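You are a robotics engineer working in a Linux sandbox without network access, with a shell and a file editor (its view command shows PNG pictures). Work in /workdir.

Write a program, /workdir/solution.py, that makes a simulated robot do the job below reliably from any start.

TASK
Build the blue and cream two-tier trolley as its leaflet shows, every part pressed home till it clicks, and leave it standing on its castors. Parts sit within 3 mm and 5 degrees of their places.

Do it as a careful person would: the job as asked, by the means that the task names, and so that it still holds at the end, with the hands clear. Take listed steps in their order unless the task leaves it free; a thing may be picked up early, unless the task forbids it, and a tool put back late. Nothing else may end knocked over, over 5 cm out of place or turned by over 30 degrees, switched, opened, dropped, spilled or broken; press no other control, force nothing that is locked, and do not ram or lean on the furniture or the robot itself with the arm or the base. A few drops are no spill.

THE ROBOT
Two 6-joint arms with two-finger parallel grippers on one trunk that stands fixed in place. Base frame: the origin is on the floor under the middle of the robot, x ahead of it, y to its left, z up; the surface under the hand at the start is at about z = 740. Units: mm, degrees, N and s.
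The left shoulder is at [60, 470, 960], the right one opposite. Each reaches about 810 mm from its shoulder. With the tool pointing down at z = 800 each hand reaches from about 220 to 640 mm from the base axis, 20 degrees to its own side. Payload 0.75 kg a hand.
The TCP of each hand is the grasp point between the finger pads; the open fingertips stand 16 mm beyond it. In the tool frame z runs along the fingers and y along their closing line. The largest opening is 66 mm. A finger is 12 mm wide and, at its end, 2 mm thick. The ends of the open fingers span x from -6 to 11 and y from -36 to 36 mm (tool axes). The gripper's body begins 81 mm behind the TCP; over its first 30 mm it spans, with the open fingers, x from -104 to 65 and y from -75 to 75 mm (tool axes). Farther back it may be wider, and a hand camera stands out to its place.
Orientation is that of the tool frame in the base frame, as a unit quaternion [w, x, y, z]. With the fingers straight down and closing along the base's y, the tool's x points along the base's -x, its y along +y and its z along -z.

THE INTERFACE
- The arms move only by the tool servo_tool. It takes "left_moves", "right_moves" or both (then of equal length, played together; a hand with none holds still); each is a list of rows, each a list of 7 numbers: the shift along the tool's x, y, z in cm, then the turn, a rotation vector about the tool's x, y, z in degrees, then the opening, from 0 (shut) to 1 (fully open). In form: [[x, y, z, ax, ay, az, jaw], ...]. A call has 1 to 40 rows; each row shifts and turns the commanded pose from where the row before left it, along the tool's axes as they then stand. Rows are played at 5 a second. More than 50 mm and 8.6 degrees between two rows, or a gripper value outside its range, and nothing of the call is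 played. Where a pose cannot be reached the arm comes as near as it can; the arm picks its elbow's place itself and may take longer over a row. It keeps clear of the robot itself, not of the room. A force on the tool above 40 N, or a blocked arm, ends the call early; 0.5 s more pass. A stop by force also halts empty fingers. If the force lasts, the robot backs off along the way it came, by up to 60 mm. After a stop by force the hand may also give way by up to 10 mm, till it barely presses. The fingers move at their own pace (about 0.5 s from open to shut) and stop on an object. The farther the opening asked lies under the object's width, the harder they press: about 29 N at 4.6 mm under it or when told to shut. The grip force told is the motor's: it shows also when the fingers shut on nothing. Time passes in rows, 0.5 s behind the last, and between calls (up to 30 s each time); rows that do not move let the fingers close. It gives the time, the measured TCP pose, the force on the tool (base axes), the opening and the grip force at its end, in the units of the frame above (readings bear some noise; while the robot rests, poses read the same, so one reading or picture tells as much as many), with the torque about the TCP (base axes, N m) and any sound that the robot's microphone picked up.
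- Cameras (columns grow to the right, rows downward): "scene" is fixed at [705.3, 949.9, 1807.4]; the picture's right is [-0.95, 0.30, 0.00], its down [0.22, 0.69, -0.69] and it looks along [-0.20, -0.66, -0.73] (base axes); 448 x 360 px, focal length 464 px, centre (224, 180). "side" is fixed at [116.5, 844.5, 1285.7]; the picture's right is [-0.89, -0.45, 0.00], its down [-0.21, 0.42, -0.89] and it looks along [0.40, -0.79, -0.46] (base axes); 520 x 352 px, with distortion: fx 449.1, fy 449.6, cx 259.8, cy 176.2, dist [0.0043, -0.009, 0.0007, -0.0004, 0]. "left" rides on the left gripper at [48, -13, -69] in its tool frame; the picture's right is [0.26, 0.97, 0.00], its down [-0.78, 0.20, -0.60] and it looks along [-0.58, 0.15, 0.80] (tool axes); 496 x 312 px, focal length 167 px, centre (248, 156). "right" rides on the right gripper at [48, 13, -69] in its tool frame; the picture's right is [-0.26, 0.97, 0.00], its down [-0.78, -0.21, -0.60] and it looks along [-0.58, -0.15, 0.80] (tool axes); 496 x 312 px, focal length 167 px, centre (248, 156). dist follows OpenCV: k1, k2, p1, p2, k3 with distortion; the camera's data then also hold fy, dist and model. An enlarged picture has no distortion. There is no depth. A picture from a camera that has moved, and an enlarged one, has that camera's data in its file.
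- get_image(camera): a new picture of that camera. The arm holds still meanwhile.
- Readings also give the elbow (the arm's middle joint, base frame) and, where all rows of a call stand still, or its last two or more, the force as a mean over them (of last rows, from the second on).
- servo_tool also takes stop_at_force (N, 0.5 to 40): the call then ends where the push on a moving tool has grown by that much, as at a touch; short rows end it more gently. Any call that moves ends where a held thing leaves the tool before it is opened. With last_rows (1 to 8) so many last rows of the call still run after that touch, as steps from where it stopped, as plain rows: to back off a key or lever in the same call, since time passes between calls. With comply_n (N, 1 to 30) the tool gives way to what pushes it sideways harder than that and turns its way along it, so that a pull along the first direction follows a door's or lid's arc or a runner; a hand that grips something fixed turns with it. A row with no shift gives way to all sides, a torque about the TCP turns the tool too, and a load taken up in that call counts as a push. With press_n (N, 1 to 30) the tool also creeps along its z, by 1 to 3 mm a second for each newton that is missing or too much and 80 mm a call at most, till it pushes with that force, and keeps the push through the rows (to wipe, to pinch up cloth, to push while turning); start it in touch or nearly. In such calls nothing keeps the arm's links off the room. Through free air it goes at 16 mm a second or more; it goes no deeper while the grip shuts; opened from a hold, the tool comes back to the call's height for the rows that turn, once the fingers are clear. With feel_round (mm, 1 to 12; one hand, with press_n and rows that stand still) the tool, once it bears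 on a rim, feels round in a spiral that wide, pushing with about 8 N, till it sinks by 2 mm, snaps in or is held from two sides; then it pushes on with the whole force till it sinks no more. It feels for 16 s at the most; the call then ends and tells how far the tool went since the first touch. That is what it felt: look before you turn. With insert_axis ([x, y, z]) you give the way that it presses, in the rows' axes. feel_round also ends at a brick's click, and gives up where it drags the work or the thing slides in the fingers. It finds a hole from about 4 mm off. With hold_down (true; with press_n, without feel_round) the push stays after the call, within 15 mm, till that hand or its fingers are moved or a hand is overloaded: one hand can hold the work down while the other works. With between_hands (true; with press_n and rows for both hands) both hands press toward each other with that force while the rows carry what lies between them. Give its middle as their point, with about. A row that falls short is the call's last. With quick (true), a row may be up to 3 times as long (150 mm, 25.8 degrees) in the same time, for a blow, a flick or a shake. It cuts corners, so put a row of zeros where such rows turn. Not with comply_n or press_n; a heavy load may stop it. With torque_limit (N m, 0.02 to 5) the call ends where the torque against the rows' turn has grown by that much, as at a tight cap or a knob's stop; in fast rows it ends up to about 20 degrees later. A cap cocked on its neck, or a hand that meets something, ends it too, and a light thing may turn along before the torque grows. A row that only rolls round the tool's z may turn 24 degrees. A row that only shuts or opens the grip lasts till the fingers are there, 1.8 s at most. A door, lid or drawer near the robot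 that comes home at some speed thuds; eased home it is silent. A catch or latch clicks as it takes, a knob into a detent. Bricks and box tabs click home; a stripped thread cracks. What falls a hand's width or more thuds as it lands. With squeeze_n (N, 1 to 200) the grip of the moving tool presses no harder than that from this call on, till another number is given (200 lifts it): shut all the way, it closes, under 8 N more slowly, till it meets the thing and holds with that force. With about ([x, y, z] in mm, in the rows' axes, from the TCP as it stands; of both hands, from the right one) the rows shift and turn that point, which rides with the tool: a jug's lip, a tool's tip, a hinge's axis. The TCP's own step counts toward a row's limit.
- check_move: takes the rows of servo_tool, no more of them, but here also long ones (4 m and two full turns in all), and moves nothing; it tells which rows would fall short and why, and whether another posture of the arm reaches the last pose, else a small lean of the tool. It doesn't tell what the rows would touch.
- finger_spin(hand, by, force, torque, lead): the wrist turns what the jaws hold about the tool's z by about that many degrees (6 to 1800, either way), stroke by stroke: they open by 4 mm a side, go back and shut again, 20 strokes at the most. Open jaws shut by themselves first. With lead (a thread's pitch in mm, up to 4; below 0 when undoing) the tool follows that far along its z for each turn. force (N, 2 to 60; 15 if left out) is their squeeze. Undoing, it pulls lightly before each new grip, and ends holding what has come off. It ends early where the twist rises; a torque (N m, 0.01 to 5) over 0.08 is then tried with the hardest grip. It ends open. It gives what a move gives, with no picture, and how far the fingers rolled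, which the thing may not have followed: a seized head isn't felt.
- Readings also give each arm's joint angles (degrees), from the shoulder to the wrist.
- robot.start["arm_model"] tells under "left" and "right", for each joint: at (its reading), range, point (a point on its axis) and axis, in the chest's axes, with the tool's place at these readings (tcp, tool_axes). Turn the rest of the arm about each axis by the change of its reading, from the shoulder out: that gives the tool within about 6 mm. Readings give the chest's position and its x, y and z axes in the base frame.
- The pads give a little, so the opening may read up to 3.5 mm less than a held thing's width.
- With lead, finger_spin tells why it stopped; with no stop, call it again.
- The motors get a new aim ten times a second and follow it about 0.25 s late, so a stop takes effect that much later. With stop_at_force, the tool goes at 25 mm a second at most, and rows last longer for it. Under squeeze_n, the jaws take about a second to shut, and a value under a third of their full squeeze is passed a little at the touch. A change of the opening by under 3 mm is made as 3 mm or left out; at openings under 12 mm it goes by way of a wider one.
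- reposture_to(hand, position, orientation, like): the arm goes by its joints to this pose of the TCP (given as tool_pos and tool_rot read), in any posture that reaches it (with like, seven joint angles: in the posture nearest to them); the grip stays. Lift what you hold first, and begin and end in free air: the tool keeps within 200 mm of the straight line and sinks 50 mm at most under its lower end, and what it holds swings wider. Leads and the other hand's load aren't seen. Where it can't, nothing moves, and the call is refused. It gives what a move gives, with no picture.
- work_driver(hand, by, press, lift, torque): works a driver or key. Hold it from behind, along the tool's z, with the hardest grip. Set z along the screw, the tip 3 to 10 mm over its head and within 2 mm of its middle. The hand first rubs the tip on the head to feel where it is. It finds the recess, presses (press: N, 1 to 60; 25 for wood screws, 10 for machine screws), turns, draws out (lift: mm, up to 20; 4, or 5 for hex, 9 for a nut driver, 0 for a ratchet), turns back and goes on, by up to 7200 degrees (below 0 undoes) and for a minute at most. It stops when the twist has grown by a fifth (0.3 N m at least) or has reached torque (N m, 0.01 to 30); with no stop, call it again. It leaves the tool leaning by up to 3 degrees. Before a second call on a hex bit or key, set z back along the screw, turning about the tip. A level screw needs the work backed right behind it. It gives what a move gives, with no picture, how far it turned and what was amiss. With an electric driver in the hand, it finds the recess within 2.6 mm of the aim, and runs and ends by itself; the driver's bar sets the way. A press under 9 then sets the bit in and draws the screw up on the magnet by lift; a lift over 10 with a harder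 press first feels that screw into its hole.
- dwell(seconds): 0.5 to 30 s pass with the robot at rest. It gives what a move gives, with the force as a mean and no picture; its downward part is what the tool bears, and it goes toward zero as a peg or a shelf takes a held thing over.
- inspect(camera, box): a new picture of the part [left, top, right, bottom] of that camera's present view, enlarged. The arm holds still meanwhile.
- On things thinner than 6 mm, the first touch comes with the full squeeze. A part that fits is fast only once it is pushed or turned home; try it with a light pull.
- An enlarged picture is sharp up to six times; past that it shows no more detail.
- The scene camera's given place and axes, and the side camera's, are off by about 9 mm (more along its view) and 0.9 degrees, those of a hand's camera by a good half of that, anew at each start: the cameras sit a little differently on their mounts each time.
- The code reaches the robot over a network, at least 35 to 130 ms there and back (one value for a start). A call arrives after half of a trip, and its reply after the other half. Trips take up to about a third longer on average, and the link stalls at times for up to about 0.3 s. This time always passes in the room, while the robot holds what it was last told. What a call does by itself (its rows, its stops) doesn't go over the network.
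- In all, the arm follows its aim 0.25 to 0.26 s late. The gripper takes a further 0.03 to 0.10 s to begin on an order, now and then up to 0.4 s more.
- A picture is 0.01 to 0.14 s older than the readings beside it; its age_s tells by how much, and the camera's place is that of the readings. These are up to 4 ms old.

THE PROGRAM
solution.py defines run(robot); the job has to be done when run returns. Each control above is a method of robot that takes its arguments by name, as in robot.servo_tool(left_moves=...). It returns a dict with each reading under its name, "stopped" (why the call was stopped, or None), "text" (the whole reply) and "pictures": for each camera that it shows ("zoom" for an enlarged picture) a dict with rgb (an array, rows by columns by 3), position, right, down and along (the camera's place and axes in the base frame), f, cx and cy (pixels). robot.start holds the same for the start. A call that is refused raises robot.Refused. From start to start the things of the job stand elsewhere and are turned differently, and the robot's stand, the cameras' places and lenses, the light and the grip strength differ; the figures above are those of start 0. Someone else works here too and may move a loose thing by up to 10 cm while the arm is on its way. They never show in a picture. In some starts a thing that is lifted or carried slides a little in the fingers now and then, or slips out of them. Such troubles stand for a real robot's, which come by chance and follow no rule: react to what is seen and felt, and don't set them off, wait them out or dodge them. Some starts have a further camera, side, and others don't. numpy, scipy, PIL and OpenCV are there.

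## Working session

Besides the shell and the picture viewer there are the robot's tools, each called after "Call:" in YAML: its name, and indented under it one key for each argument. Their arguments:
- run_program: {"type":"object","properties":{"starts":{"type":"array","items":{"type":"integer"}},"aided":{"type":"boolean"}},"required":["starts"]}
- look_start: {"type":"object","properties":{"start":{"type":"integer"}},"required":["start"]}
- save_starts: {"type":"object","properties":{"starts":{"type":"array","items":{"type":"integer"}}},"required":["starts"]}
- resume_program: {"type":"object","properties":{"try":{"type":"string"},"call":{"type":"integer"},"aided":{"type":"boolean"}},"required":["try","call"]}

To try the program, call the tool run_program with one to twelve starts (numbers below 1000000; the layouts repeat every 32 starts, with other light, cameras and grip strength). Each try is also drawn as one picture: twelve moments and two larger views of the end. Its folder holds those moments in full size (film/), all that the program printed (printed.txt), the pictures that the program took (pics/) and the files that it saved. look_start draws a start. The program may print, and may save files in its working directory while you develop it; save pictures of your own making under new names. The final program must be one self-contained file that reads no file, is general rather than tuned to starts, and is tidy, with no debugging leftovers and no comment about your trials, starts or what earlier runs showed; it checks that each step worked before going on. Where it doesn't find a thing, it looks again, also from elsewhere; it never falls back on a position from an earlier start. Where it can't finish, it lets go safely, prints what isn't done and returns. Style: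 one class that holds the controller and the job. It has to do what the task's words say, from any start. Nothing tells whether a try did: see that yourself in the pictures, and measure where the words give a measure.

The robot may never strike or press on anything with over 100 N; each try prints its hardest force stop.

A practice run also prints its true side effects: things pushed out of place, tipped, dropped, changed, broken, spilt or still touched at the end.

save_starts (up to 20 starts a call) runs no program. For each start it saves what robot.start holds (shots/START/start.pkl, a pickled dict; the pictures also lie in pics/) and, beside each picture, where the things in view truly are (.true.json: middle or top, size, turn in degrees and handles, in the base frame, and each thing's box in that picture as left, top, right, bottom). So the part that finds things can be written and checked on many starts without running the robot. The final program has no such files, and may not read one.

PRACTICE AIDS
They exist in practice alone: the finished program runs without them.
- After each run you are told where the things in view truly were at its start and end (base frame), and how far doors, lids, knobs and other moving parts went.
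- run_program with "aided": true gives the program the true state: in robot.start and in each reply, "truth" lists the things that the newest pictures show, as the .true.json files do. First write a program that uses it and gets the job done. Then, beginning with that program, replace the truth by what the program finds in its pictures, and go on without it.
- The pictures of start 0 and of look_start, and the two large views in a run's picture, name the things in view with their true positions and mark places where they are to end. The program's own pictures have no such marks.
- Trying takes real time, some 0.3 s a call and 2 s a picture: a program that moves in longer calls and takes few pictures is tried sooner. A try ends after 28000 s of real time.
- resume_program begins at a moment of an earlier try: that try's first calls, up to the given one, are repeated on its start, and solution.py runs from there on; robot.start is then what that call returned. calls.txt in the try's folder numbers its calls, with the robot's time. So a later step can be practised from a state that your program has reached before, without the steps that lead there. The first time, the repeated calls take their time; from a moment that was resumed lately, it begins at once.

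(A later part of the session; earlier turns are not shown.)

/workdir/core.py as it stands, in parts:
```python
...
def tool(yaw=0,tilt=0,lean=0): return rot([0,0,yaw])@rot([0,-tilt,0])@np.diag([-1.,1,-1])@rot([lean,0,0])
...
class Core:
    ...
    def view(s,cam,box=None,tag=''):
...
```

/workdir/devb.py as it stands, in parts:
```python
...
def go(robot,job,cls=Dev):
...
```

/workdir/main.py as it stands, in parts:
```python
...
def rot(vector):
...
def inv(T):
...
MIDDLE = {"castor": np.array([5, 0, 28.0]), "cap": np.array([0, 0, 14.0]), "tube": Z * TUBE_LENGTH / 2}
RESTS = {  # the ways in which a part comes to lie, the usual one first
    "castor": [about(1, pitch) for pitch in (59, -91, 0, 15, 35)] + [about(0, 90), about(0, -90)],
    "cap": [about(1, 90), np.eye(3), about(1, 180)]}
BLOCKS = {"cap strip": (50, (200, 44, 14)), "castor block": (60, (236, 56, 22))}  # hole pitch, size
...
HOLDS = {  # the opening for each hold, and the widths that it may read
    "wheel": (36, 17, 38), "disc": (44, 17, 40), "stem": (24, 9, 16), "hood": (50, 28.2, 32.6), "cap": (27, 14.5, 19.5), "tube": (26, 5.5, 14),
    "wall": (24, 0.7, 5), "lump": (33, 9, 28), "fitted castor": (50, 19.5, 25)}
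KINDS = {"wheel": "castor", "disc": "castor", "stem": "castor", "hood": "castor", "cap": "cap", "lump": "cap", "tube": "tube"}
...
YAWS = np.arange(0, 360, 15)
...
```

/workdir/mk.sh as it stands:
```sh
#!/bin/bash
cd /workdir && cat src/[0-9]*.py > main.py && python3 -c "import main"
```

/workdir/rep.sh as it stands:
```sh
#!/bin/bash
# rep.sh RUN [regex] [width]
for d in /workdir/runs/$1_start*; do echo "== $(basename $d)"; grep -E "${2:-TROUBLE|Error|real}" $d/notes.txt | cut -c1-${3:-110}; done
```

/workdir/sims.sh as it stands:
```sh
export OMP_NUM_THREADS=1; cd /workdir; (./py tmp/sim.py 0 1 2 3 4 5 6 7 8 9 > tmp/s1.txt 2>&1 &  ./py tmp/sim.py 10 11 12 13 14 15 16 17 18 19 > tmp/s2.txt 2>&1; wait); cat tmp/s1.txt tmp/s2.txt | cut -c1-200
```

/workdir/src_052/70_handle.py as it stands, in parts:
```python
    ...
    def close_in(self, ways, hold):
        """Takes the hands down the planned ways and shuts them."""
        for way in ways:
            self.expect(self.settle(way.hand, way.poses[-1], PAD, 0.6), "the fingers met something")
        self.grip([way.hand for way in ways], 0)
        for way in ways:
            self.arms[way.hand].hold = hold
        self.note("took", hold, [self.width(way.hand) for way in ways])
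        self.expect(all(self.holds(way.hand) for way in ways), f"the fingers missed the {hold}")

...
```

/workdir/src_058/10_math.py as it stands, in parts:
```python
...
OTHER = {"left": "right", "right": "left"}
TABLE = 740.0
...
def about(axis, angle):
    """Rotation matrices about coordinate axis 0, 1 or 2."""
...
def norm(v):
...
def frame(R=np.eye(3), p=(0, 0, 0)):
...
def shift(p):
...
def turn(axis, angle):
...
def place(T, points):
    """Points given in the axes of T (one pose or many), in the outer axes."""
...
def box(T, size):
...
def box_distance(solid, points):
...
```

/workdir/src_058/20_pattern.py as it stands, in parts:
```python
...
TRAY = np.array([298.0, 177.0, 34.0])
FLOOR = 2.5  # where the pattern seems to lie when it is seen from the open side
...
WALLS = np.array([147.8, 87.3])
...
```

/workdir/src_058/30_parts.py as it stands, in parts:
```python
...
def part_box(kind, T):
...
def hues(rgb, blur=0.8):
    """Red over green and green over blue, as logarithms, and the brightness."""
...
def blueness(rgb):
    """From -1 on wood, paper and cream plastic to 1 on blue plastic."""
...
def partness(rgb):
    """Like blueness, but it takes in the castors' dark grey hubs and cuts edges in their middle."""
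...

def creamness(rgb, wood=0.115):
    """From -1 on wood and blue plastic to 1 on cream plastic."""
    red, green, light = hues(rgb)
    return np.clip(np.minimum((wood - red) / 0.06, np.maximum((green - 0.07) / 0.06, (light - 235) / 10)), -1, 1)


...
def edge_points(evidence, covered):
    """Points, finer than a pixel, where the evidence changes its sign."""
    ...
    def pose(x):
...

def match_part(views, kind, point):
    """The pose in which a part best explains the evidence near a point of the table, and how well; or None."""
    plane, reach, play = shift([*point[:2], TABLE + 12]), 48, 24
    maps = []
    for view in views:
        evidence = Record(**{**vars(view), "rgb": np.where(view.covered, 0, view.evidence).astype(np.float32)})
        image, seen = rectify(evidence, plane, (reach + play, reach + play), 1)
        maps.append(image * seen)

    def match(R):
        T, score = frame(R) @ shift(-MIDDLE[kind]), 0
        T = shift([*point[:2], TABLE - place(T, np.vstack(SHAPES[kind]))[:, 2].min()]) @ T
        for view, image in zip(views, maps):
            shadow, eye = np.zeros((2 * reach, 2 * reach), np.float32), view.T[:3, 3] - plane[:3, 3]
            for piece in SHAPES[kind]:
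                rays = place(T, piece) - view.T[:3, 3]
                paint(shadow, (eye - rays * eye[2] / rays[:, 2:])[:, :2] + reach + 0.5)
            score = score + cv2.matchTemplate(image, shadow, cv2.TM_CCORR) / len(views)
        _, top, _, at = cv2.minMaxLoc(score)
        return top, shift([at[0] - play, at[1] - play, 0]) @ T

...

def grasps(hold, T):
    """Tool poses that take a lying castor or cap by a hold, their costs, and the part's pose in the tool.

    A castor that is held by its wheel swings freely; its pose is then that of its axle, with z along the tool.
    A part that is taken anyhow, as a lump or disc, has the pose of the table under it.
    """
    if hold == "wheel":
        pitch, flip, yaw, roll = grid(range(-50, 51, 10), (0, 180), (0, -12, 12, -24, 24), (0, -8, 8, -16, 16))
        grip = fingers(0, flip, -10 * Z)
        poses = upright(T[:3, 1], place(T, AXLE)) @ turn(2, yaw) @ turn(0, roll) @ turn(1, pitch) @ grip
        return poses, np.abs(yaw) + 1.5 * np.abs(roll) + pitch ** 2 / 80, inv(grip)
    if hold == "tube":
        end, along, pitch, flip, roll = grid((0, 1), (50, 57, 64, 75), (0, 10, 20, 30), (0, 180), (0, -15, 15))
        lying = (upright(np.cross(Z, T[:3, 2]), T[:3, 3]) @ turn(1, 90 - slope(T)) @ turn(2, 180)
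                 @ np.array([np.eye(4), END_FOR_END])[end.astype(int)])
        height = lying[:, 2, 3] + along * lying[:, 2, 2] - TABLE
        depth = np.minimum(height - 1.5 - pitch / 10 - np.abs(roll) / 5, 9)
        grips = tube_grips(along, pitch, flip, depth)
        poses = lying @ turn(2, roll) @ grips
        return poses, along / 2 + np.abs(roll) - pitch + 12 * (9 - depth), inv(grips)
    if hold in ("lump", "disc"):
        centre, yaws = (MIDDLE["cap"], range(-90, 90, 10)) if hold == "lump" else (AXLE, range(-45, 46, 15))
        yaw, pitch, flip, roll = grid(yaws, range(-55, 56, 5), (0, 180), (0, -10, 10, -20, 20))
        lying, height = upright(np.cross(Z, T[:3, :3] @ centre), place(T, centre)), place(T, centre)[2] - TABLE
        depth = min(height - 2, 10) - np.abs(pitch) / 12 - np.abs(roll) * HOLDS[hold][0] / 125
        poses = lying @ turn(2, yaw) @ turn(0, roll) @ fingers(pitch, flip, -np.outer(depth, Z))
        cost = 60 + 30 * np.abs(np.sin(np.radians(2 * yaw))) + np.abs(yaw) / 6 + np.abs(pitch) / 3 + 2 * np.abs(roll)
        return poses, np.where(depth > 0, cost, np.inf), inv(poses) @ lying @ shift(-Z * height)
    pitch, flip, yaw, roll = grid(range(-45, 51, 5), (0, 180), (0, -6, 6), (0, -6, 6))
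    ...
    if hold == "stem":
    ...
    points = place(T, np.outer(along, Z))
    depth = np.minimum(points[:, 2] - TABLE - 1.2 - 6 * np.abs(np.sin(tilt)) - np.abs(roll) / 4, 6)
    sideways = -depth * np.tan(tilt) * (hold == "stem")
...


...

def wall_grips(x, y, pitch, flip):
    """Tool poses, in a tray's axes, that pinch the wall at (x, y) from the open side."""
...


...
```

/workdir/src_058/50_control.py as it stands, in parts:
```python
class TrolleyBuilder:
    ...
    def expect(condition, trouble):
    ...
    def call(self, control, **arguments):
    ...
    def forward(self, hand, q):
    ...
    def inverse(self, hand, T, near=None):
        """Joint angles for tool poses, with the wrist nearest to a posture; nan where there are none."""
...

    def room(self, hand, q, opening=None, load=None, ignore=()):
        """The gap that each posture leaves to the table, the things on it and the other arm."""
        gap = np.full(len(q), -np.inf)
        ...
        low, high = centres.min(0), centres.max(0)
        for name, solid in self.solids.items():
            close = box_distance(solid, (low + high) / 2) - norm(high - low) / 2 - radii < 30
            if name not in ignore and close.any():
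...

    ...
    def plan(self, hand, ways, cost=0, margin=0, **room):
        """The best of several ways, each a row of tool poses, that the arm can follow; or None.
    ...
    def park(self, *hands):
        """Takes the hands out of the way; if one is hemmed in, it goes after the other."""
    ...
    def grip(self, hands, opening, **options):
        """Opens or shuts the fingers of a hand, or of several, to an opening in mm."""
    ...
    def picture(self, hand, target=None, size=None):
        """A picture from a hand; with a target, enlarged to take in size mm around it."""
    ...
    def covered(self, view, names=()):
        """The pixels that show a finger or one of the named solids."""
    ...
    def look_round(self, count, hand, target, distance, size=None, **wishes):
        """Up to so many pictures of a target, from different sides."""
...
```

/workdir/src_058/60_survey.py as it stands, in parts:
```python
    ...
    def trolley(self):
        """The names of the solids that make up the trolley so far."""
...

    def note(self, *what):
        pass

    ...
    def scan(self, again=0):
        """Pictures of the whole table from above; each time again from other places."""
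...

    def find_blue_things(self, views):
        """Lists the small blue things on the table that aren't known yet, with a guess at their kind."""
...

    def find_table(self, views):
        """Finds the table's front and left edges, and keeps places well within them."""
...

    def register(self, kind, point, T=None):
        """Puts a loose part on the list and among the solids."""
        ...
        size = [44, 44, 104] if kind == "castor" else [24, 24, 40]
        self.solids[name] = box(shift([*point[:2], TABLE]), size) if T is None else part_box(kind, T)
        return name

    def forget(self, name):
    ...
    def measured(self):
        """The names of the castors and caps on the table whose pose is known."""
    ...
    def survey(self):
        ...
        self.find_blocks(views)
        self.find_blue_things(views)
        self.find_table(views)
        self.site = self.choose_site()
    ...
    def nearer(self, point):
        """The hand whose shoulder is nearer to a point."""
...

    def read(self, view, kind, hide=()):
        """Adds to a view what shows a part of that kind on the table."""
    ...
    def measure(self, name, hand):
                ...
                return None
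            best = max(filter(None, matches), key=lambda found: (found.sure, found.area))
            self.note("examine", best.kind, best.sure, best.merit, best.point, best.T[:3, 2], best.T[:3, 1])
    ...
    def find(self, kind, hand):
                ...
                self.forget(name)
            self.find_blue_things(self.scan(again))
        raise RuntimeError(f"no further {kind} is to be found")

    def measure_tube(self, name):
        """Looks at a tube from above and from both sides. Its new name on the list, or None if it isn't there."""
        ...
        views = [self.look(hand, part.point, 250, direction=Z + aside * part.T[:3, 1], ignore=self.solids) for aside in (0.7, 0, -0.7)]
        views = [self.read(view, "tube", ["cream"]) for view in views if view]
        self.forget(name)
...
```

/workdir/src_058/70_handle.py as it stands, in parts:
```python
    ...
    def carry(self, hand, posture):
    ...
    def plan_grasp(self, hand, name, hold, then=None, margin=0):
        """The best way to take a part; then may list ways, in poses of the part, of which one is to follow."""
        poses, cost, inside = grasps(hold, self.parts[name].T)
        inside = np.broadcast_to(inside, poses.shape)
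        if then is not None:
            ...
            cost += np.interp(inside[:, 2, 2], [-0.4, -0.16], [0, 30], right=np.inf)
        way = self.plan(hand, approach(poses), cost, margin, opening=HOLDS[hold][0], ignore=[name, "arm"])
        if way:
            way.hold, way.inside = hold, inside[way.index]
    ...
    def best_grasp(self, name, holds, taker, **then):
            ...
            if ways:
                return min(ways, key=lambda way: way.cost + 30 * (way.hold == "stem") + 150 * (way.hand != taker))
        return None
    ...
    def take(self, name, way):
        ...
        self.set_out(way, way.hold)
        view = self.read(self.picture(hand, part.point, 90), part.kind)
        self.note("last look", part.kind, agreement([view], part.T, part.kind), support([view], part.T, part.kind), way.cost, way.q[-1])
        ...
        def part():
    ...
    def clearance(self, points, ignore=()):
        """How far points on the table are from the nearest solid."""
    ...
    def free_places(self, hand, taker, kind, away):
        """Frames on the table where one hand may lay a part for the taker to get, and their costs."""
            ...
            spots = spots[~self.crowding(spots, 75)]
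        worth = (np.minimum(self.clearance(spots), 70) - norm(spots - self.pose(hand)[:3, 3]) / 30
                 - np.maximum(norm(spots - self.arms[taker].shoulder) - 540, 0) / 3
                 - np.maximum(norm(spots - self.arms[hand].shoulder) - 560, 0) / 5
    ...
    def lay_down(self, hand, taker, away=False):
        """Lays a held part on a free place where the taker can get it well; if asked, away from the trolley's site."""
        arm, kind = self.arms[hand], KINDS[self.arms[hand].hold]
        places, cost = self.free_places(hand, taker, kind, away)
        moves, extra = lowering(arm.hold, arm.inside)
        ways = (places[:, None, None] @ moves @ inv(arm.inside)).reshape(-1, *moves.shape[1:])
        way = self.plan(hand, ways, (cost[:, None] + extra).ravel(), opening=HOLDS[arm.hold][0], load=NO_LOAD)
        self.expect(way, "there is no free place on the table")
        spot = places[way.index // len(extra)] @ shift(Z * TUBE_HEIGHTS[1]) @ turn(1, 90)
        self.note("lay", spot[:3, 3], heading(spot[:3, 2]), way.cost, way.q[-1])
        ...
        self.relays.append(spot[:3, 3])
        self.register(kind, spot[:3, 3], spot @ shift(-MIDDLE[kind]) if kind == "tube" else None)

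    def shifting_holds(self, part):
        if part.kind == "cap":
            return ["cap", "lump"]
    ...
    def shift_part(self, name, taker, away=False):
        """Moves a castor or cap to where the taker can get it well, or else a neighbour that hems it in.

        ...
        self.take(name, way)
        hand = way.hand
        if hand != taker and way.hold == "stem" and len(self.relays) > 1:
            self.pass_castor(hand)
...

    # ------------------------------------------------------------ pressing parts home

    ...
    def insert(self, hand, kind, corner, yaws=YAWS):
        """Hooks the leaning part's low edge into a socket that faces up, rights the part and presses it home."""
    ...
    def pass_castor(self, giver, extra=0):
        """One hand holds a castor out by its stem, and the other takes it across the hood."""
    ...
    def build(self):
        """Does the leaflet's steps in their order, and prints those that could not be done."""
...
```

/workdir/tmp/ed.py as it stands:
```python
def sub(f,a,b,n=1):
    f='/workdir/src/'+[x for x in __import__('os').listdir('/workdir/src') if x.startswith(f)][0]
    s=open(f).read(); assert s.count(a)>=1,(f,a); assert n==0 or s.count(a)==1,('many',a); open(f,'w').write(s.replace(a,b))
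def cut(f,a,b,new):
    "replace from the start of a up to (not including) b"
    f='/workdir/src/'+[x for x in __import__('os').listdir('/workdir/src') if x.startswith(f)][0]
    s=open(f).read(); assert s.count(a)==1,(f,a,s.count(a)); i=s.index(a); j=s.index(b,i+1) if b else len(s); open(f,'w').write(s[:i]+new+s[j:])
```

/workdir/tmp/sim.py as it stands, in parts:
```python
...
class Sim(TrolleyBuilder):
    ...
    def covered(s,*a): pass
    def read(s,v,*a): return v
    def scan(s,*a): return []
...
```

```bash
cd /workdir && cat > tmp/expo.py <<'E'
import sys; sys.path.insert(0,'/workdir/tmp')
from sim import *
from collections import Counter
C=Counter()
class Ex(Sim):
    def rec(s,h,q,dt):
        a=s.arms[h]
        if a.hold not in KINDS or a.inside is None: return
        kind=KINDS[a.hold]; p=place(s.forward(h,q)@a.inside,MIDDLE[kind] if a.hold not in('wheel','lump','disc') else np.zeros(3))
        front=s.spots[:,0].min()-35; left=s.spots[:,1].max()+45
        def over(n): 
            b=s.solids.get(n); return b is not None and (np.abs(place(inv(b.T),p))[:2]<b.half[:2]).all()
        w='off' if p[0]<front or p[1]>left else 'cream'+'S'*s.stacked if over('cream') else 'blue'+('U' if s.trays['blue'][2,2]>0 else 'D') if over('blue') else 'block' if any(map(over,BLOCKS)) else 'rest' if over('rest') else 'edge' if p[0]<front+55 or p[1]>left-55 else 'table'
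        C[kind,w]+=dt; C[kind,w,'z']+=dt*(p[2]-740)
    def swing(s,h,q):
        d=np.abs((q-s.q[h])*[1,1,1,.5,.5,.5]).max()/45+.2
        for t in np.linspace(0,1,12): s.rec(h,s.q[h]+t*(q-s.q[h]),d/12)
        return super().swing(h,q)
    def follow(s,paths,*a,**k):
        for h,P in paths.items():
            for T in P: s.rec(h,s.inverse(h,T),.3)
        return super().follow(paths,*a,**k)
N=[int(a) for a in sys.argv[1:]]
for n in N:
    try: Ex(n).build()
    except Exception as e: print(n,e)
for k in sorted(k for k in C if len(k)==2): print(k,round(C[k]/len(N),1),'s  z',round(C[k+('z',)]/C[k]))
E
export OMP_NUM_THREADS=1; (./py tmp/expo.py 0 1 2 3 4 5 6 7 > tmp/e1.txt & ./py tmp/expo.py 8 9 10 11 12 13 14 15 > tmp/e2.txt; wait); paste tmp/e1.txt tmp/e2.txt
```

```text
('cap', 'block') 0.6 s  z 226	('cap', 'block') 0.8 s  z 210
('cap', 'blueD') 0.2 s  z 136	('cap', 'blueD') 0.5 s  z 127
('cap', 'creamS') 19.3 s  z 272	('cap', 'cream') 0.1 s  z 75
('cap', 'edge') 12.3 s  z 46	('cap', 'creamS') 19.0 s  z 270
('cap', 'off') 0.4 s  z 190	('cap', 'edge') 9.4 s  z 49
('cap', 'rest') 0.7 s  z 118	('cap', 'off') 0.6 s  z 177
('cap', 'table') 24.2 s  z 90	('cap', 'rest') 0.4 s  z 145
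('castor', 'block') 0.7 s  z 139	('cap', 'table') 24.3 s  z 87
('castor', 'blueD') 18.8 s  z 87	('castor', 'block') 0.6 s  z 115
('castor', 'edge') 7.9 s  z 48	('castor', 'blueD') 19.5 s  z 89
('castor', 'off') 0.0 s  z 165	('castor', 'edge') 7.6 s  z 44
('castor', 'rest') 0.8 s  z 102	('castor', 'off') 0.0 s  z 208
('castor', 'table') 27.7 s  z 64	('castor', 'rest') 0.5 s  z 103
('tube', 'block') 0.1 s  z 235	('castor', 'table') 27.5 s  z 67
('tube', 'blueU') 6.5 s  z 208	('tube', 'block') 0.4 s  z 246
('tube', 'edge') 0.0 s  z 171	('tube', 'blueU') 6.0 s  z 201
('tube', 'rest') 10.4 s  z 67	('tube', 'edge') 0.1 s  z 77
('tube', 'table') 20.9 s  z 164	('tube', 'rest') 10.8 s  z 69
	('tube', 'table') 20.5 s  z 165
```

```bash
cd /workdir && for d in runs/05[789]_start*; do echo "$(basename $d) $(grep -E ' lay \[' $d/notes.txt | sed -E 's/.* lay \[ *([-0-9]+)\.[0-9]* +([-0-9]+)\.[0-9]* .*\] [-0-9.]+ ([-0-9]+)\.[0-9]* \[.*/\1,\2:\3/' | tr '\n' ' ')"; done; ./rep.sh 059 'TROUBLE' 100 | grep -v "no further" | grep -B1 TROUBLE
```

```text
057_start42 325,-150:-54 385,-230:-59 305,-230:-36 285,-140:28 
057_start43 295,70:47 465,-270:-55 335,-280:-49 435,200:-51 285,90:-10 
057_start46 315,70:0 285,90:-48 435,170:-34 445,400:-40 425,330:-33 415,200:-25 285,-300:-10 395,-320:-57 475,-350:-46 
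057_start47 449,460:-52 329,-230:-54 449,460:-49 289,140:-48 319,-260:-47 
057_start48 357,-140:-54 277,-150:-53 617,-360:16 277,190:-40 417,290:-34 327,-120:55 507,270:-40 
057_start49 343,160:64 343,190:-46 343,-150:-62 393,-120:73 423,-210:-59 473,500:-26 403,-260:-63 483,-230:-57 453,240:-12 343,-130:41 473,210:-38 
057_start50 297,-130:57 567,-400:-40 557,-330:-15 287,190:-55 547,510:-6 287,-150:46 487,510:-16 
057_start51 465,-380:-56 335,10:-16 465,140:-11 545,-360:-48 365,-40:86 335,310:-11 455,180:-10 
058_start66 413,-210:-51 333,-230:-62 423,-250:-46 283,140:-32 423,240:-48 423,460:-36 333,130:41 423,230:-45 
058_start68 335,-120:28 385,-220:-61 335,-150:-62 335,190:-53 445,510:-2 335,510:1 335,150:164 335,-100:165 355,-310:-56 335,-300:-47 465,240:-38 425,-290:-62 
058_start69 573,-400:-37 573,-350:-49 573,-400:-50 443,410:-48 393,410:56 353,80:43 443,410:-44 
058_start76 337,-250:-52 287,80:-33 317,-270:-60 427,410:-21 287,90:-49 497,410:-2 347,70:26 497,-320:-59 417,410:-28 
058_start78 307,80:-16 337,-400:-4 287,90:-39 427,180:-20 447,400:-40 427,330:-29 417,200:-26 337,-400:-5 
058_start79 447,460:-53 327,-230:-54 287,140:-63 447,460:-49 337,140:49 297,-320:45 327,-240:-52 447,240:-53 447,460:-46 
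058_start80 307,-150:-54 277,-150:-52 277,-200:-10 277,190:-43 417,290:-33 327,-120:59 507,270:-39 377,-250:-60 
058_start83 465,-380:-56 335,10:-16 335,320:-19 545,-360:-48 365,-40:73 475,320:-12 335,320:-17 345,-350:-58 
059_start64 337,140:-51 297,-200:-59 297,140:-53 437,460:-30 357,120:54 
059_start65 329,-150:-57 289,-150:-59 369,20:102 289,-240:-50 449,390:-56 289,190:-56 289,200:111 289,-130:206 429,210:131 309,-400:-32 289,-340:-57 
059_start67 363,-150:-45 323,-230:-59 393,-210:-58 443,390:-33 443,320:-28 293,190:-59 293,180:48 323,-270:-53 
059_start70 287,-300:-36 287,20:-14 347,-320:-4 437,360:-44 437,220:-38 337,40:5 437,360:-55 
059_start71 373,-140:-13 283,-400:-28 433,460:-56 443,250:-58 283,-190:-54 433,340:-43 343,120:47 443,320:-60 323,-280:-56 
059_start72 293,-150:32 293,190:-54 293,-150:-60 593,-400:-10 293,190:-27 293,510:-3 353,-130:52 423,510:-28 
059_start73 321,-310:-51 301,-390:-39 291,40:-50 461,240:-55 351,20:47 
059_start74 305,-150:-53 385,-230:-58 305,-230:-36 465,510:-43 285,-140:35 395,-290:-61 
== 059_start67
[1178 t1728 v195] TROUBLE the fingers met something
--
== 059_start71
[413 t564 v81] TROUBLE the left hand lost its load or met something
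--
== 059_start73
[312 t445 v65] TROUBLE the fingers missed the cap
```

```bash
cd /workdir && grep -n "^TRAY\|^WALLS\|^FLOOR\|^SOCKETS\|^CASTOR_HEIGHT\|^PITCH" src/*.py; grep -n "def tray_box" -A4 src/20_pattern.py; grep -n "def box_distance" -A6 src/10_math.py
./py - <<'E'
from ed import *
# --- evidence on the blue tray
sub('30','''def creamness(rgb''','''def darkness(rgb):
    """From -1 on the blue tray to 1 on the castors' dark blue."""
    light = hues(rgb)[2]
    usual = np.median(np.r_[light[blueness(rgb) > 0], 150])
    return np.float32(np.clip((0.6 - light / usual) / 0.1, -1, 1))


def creamness(rgb''')
sub('30','''def match_part(views, kind, point):
    """The pose in which a part best explains the evidence near a point of the table, and how well; or None."""
    plane, reach, play = shift([*point[:2], TABLE + 12]), 48, 24''','''def match_part(views, kind, point, ground):
    """The pose in which a part on the ground best explains the evidence near a point, and how well; or None."""
    plane, reach, play = shift([*point[:2], ground + 12]), 48, 24''')
sub('30','''shift([*point[:2], TABLE - place(T''','''shift([*point[:2], ground - place(T''')
sub('30','''def grasps(hold, T):
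    """Tool poses that take a lying castor or cap by a hold, their costs, and the part's pose in the tool.''','''def grasps(hold, T, ground):
    """Tool poses that take a part from the ground by a hold, their costs, and the part's pose in the tool.''')
sub('30','''has the pose of the table under it''','''has the pose of the ground under it''')
sub('30','''along * lying[:, 2, 2] - TABLE''','''along * lying[:, 2, 2] - ground''')
sub('30','''place(T, centre)[2] - TABLE''','''place(T, centre)[2] - ground''')
sub('30','''points[:, 2] - TABLE - 1.2''','''points[:, 2] - ground - 1.2''')
sub('30','''def wall_grips(x, y''','''def tray_walls(T):
    """The four walls of a tray, as solids."""
    return {f"wall {i}": box(T @ turn(2, 90 * i) @ shift([WALLS[i % 2], 0, TRAY[2] / 2]), [3, TRAY[1 - i % 2], TRAY[2]])
            for i in range(4)}


def wall_grips(x, y''')
# --- room
sub('50','''load=None, ignore=()):
        """The gap that each posture leaves to the table, the things on it and the other arm."""''','''load=None, ignore=(), more=None):
        """The gap that each posture leaves to the table, the things on it, the other arm and more solids."""''')
sub('50','''        for name, solid in self.solids.items():
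            close =''','''        for name, solid in {**self.solids, **(more or {})}.items():
            close =''')
# --- survey
cut('60','''    def find_blue_things(self, views):''','''    def find_table(self''','''    def find_blue_things(self, views, tray=None):
        """Lists the small blue things on the table, or on a tray, that aren't known yet, with a guess at their kind."""
        hide = self.screens(tray) + self.measured() + ["cream", "leaflet"] * (tray is None)
        chart = self.chart(views, self.ground(tray) - TABLE + 10, hide)
        known = [part.point for part in self.parts.values() if part.T is None]
        blue = (blueness(chart.rgb) > 0) & (tray != "blue" or darkness(chart.rgb) > 0)
        count, labels = cv2.connectedComponents(cv2.morphologyEx(np.uint8(blue), cv2.MORPH_OPEN, np.ones((3, 3))))
        for blob in (labels == label for label in range(1, count)):
            area, light = 4 * blob.sum(), np.median(chart.rgb[blob][:, 1])
            point = chart.points[blob].mean(0)
            if 100 < area < 5000 and self.bearer(point) == tray and all(norm(point - other) > 20 for other in known):
                self.register("castor" if area > 6.5 * light and len(self.fitted["castor"]) < 4 else "cap", point)
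                self.note("thing", tray, point, area, light)

    def search_trays(self):
        """Looks for small parts that have fallen into the cream tray or onto the upturned blue one."""
        for name in ["cream"] + ["blue"] * int(self.trays["blue"][2, 2] < 0):
            middle = self.trays[name][:3, 3]
            self.park(OTHER[self.nearer(middle)])
            self.find_blue_things(self.look_round(3, self.nearer(middle), middle, 260, ignore=self.solids), name)

''')
sub('60','''    def note(self''','''    def ground(self, tray):
        """The height of a tray's floor; without a tray, of the table."""
        return self.trays[tray][2, 3] + FLOOR * (self.trays[tray][2, 2] > 0) if tray else TABLE

    def bearer(self, point):
        """The name of the tray whose floor is under a point, if any."""
        under = [name for name, T in self.trays.items()
                 if point[2] > self.ground(name) and (np.abs(place(inv(T), point))[:2] < TRAY[:2] / 2).all()]
        return max(under, key=self.ground, default=None)

    def screens(self, tray):
        """The names of the trolley's solids that may hide what lies on a tray, or on the table."""
        return [name for name in self.solids if name.startswith(tray + " ")] if tray else self.trolley()

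    def note(self''')
sub('60','''box(shift([*point[:2], TABLE]), size) if T is None else part_box(kind, T)''','''box(shift(point - 10 * Z), size) if T is None else part_box(kind, T)''')
cut('60','''    def read(self, view''','''            best = max(filter''','''    def read(self, view, kind, point, hide=()):
        """Adds to a view what shows a part of that kind near a point."""
        tray = self.bearer(point)
        view.evidence = creamness(view.rgb, 0.145) if kind == "tube" else partness(view.rgb)
        if tray == "blue" and kind != "tube":
            view.evidence = np.minimum(view.evidence, darkness(view.rgb))
        view.covered = self.covered(view, self.screens(tray) + list(hide))
        view.edges = edge_points(view.evidence, view.covered)
        return view

    def measure(self, name, hand):
        """Looks closely at a castor or cap. Its new name on the list, or None if nothing is there."""
        point = self.parts[name].point
        for _ in range(3):
            tray = self.bearer(point)
            views = self.look_round(3, hand, point, 160, 120, ignore=[name, tray])
            self.forget(name)
            views = [self.read(view, "castor", point, self.measured()) for view in views]
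            matches = [match_part(views, kind, point, self.ground(tray)) for kind in RESTS if views and len(self.fitted[kind]) < 4]
            matches = [found for found in matches if found and box_distance(self.solids["blue"], found.point) > 0]
            if not matches:
                return None
''')
sub('60','''best = max(filter(None, matches), key''','''best = max(matches, key''')
sub('60','''                self.find_blue_things(views)
                return name''','''                self.find_blue_things(views, tray)
                return name''')
sub('60','''            self.find_blue_things(self.scan(again))
        raise''','''            self.find_blue_things(self.scan(again))
            if again:
                self.search_trays()
        raise''')
sub('60','''self.read(view, "tube", ["cream"])''','''self.read(view, "tube", part.point, ["cream"])''')
# --- handling
sub('70','''        poses, cost, inside = grasps(hold, self.parts[name].T)
''','''        tray = self.bearer(self.parts[name].point)
        poses, cost, inside = grasps(hold, self.parts[name].T, self.ground(tray))
''')
sub('70','''opening=HOLDS[hold][0], ignore=[name, "arm"])
        if way:''','''opening=HOLDS[hold][0], ignore=[name, tray, "arm"],
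                        more=tray and self.trays[tray][2, 2] > 0 and tray_walls(self.trays[tray]))
        if way:''')
sub('70','''self.read(self.picture(hand, part.point, 90), part.kind)''','''self.read(self.picture(hand, part.point, 90), part.kind, part.point)''')
sub('70','''        worth = (np.minimum(self.clearance(spots), 70) - norm(spots - self.pose(hand)[:3, 3]) / 30
''','''        inland = np.minimum(spots[:, 0] - self.spots[:, 0].min(), self.spots[:, 1].max() - spots[:, 1]) + 20
        worth = (np.minimum(np.minimum(self.clearance(spots), inland), 70) - norm(spots - self.pose(hand)[:3, 3]) / 30
''')
E
grep -n "sub\b\|def cut" tmp/ed.py ed.py 2>/dev/null | head; ./mk.sh
```

```text
src/20_pattern.py:11:TRAY = np.array([298.0, 177.0, 34.0])
src/20_pattern.py:12:FLOOR = 2.5  # where the pattern seems to lie when it is seen from the open side
src/20_pattern.py:13:SOCKETS = np.array([[x, y, 0] for x, y in product((140.3, -140.3), (79.6, -79.6))])
src/20_pattern.py:14:WALLS = np.array([147.8, 87.3])
src/20_pattern.py:15:CASTOR_HEIGHT = 35.1
src/20_pattern.py:16:PITCH = np.array([33.84, 30.82])
src/30_parts.py:32:TRAY_BLUE = np.array([0.70, 1, 1.22])
src/30_parts.py:330:TRAY_LANDING = np.array([[1.5, -6.5, 3, 0], [1, -7, 2, 0], [0.5, -7.5, 1, 0], [0, -8, 0, 0], [0, -11, 0, 0]])
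28:def tray_box(T):
29-    return box(T @ shift(Z * TRAY[2] / 2), TRAY)
30-
31-
32-def project(view, points):
112:def box_distance(solid, points):
113-    d = np.abs((points - solid.T[:3, 3]) @ solid.T[:3, :3]) - solid.half
114-    return norm(np.maximum(d, 0)) + np.minimum(d.max(-1), 0)
115-
116-
117-def fit(residual, x, weights, scales, step=0.02):
118-    """Robust Gauss-Newton fit with a prior that pulls x to zero."""
tmp/ed.py:1:def sub(f,a,b,n=1):
tmp/ed.py:4:def cut(f,a,b,new):
```

```bash
cd /workdir && ./py - <<'E'
from ed import *
sub('70','''        """Lays a held part on a free place where the taker can get it well; if asked, away from the trolley's site."""
        arm, kind = self.arms[hand], KINDS[self.arms[hand].hold]
        places, cost = self.free_places(hand, taker, kind, away)
''','''        """Lays a held part on a free place where the taker can get it well. Returns the hand that let it go.

        If asked, the taker's own hand lays it away from the trolley's site. A castor for which the hands
        find no common place goes from hand to hand, or is laid where it can first be taken by its stem.
        """
        arm, kind = self.arms[hand], KINDS[self.arms[hand].hold]
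        places, cost = self.free_places(hand, taker, kind, away and hand == taker)
''')
sub('70','''        self.expect(way, "there is no free place on the table")
''','''        if kind == "castor" and hand != taker and (not way or way.cost > 95 or arm.hold == "stem" and len(self.relays) > 1):
            if arm.hold != "stem":
                return self.lay_down(hand, hand)
            self.pass_castor(hand)
            return self.lay_down(taker, taker, away)
        self.expect(way, "there is no free place on the table")
''')
sub('70','''if kind == "tube" else None)

    def shifting''','''if kind == "tube" else None)
        return hand

    def shifting''')
cut('70','''        """Moves a castor or cap to where the taker''','''        point = self.parts[name].point
        near =''','''        """Moves a castor or cap as lay_down does, or else a neighbour that hems it in. None if nothing can be reached."""
''')
cut('70','''        hand = way.hand
        if hand != taker and way.hold == "stem"''','''    # ------------------------------------------------------------ pressing parts home''','''        return self.lay_down(way.hand, taker, away)

''')
sub('70','''                return min(ways, key=lambda way: way.cost + 30 * (way.hold == "stem") + 150 * (way.hand != taker))''','''                for way in ways:
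                    to_pass = way.hand != taker and bool(self.relays)
                    way.cost += 150 * (way.hand != taker) + (-30 if to_pass else 30) * (way.hold == "stem")
                return min(ways, key=lambda way: way.cost)''')
E
./mk.sh; sed -i 's/def read(s,v,\*a): return v/def read(s,v,*a): return v/' tmp/sim.py; bash sims.sh
```

```text
0 ok moves 6 stuck 0 jumps 0 10s
1 ok moves 7 stuck 0 jumps 0 9s
2 ok moves 7 stuck 0 jumps 0 10s
3 ok moves 5 stuck 0 jumps 0 12s
4 ok moves 8 stuck 3 jumps 0 11s
5 ok moves 6 stuck 0 jumps 0 10s
6 ok moves 6 stuck 0 jumps 0 10s
7 ok moves 10 stuck 1 jumps 0 12s
8 ok moves 8 stuck 0 jumps 0 12s
9 ok moves 7 stuck 0 jumps 0 10s
10 ok moves 5 stuck 0 jumps 0 8s
11 ok moves 6 stuck 0 jumps 0 9s
12 ok moves 5 stuck 1 jumps 0 9s
13 ok moves 7 stuck 1 jumps 0 10s
14 ok moves 4 stuck 0 jumps 0 9s
15 ok moves 6 stuck 0 jumps 0 10s
16 ok moves 5 stuck 0 jumps 0 11s
17 ok moves 7 stuck 0 jumps 0 10s
18 ok moves 7 stuck 0 jumps 0 10s
19 ok moves 8 stuck 4 jumps 0 11s
```

```bash
cd /workdir && cat >> devb.py <<'E'
class Butter(Dev):
    "opens the fingers over the trays, to practise the recovery"
    todo={('castor',1):'blue',('castor',3):'cream',('tube',2):'blue',('cap',3):'cream',('cap',1):'cream'}
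    def insert(s,hand,kind,corner,*a):
        s.todo=dict(s.todo); tray=s.todo.pop((kind,corner),None)
        if tray:
            rng=np.random.default_rng(int(s.reading['t']*1000)); s.park(OTHER[hand])
            for _ in range(20):
                p=place(s.trays[tray],rng.uniform(-1,1,3)*[125,65,0]); p[2]=s.ground(tray)+rng.uniform(45,90)
                R=rot(rng.normal(size=3)*15)@about(2,YAWS)
                way=s.plan(hand,(frame(R,p)@inv(s.arms[hand].inside))[:,None])
                if way and way.cost<60: break
            if way:
                s.carry(hand,way.q[0]); s.note('DROP',kind,tray,p); s.grip(hand,55); s.call('dwell',seconds=1); s.grip(hand,0); raise RuntimeError('dropped for practice')
        return super().insert(hand,kind,corner,*a)
E
cat > solution.py <<'E'
import sys; sys.path.insert(0,'/workdir')
from devb import *
def run(robot): go(robot,Butter.build,Butter)
E
```

```text
(no output)
```

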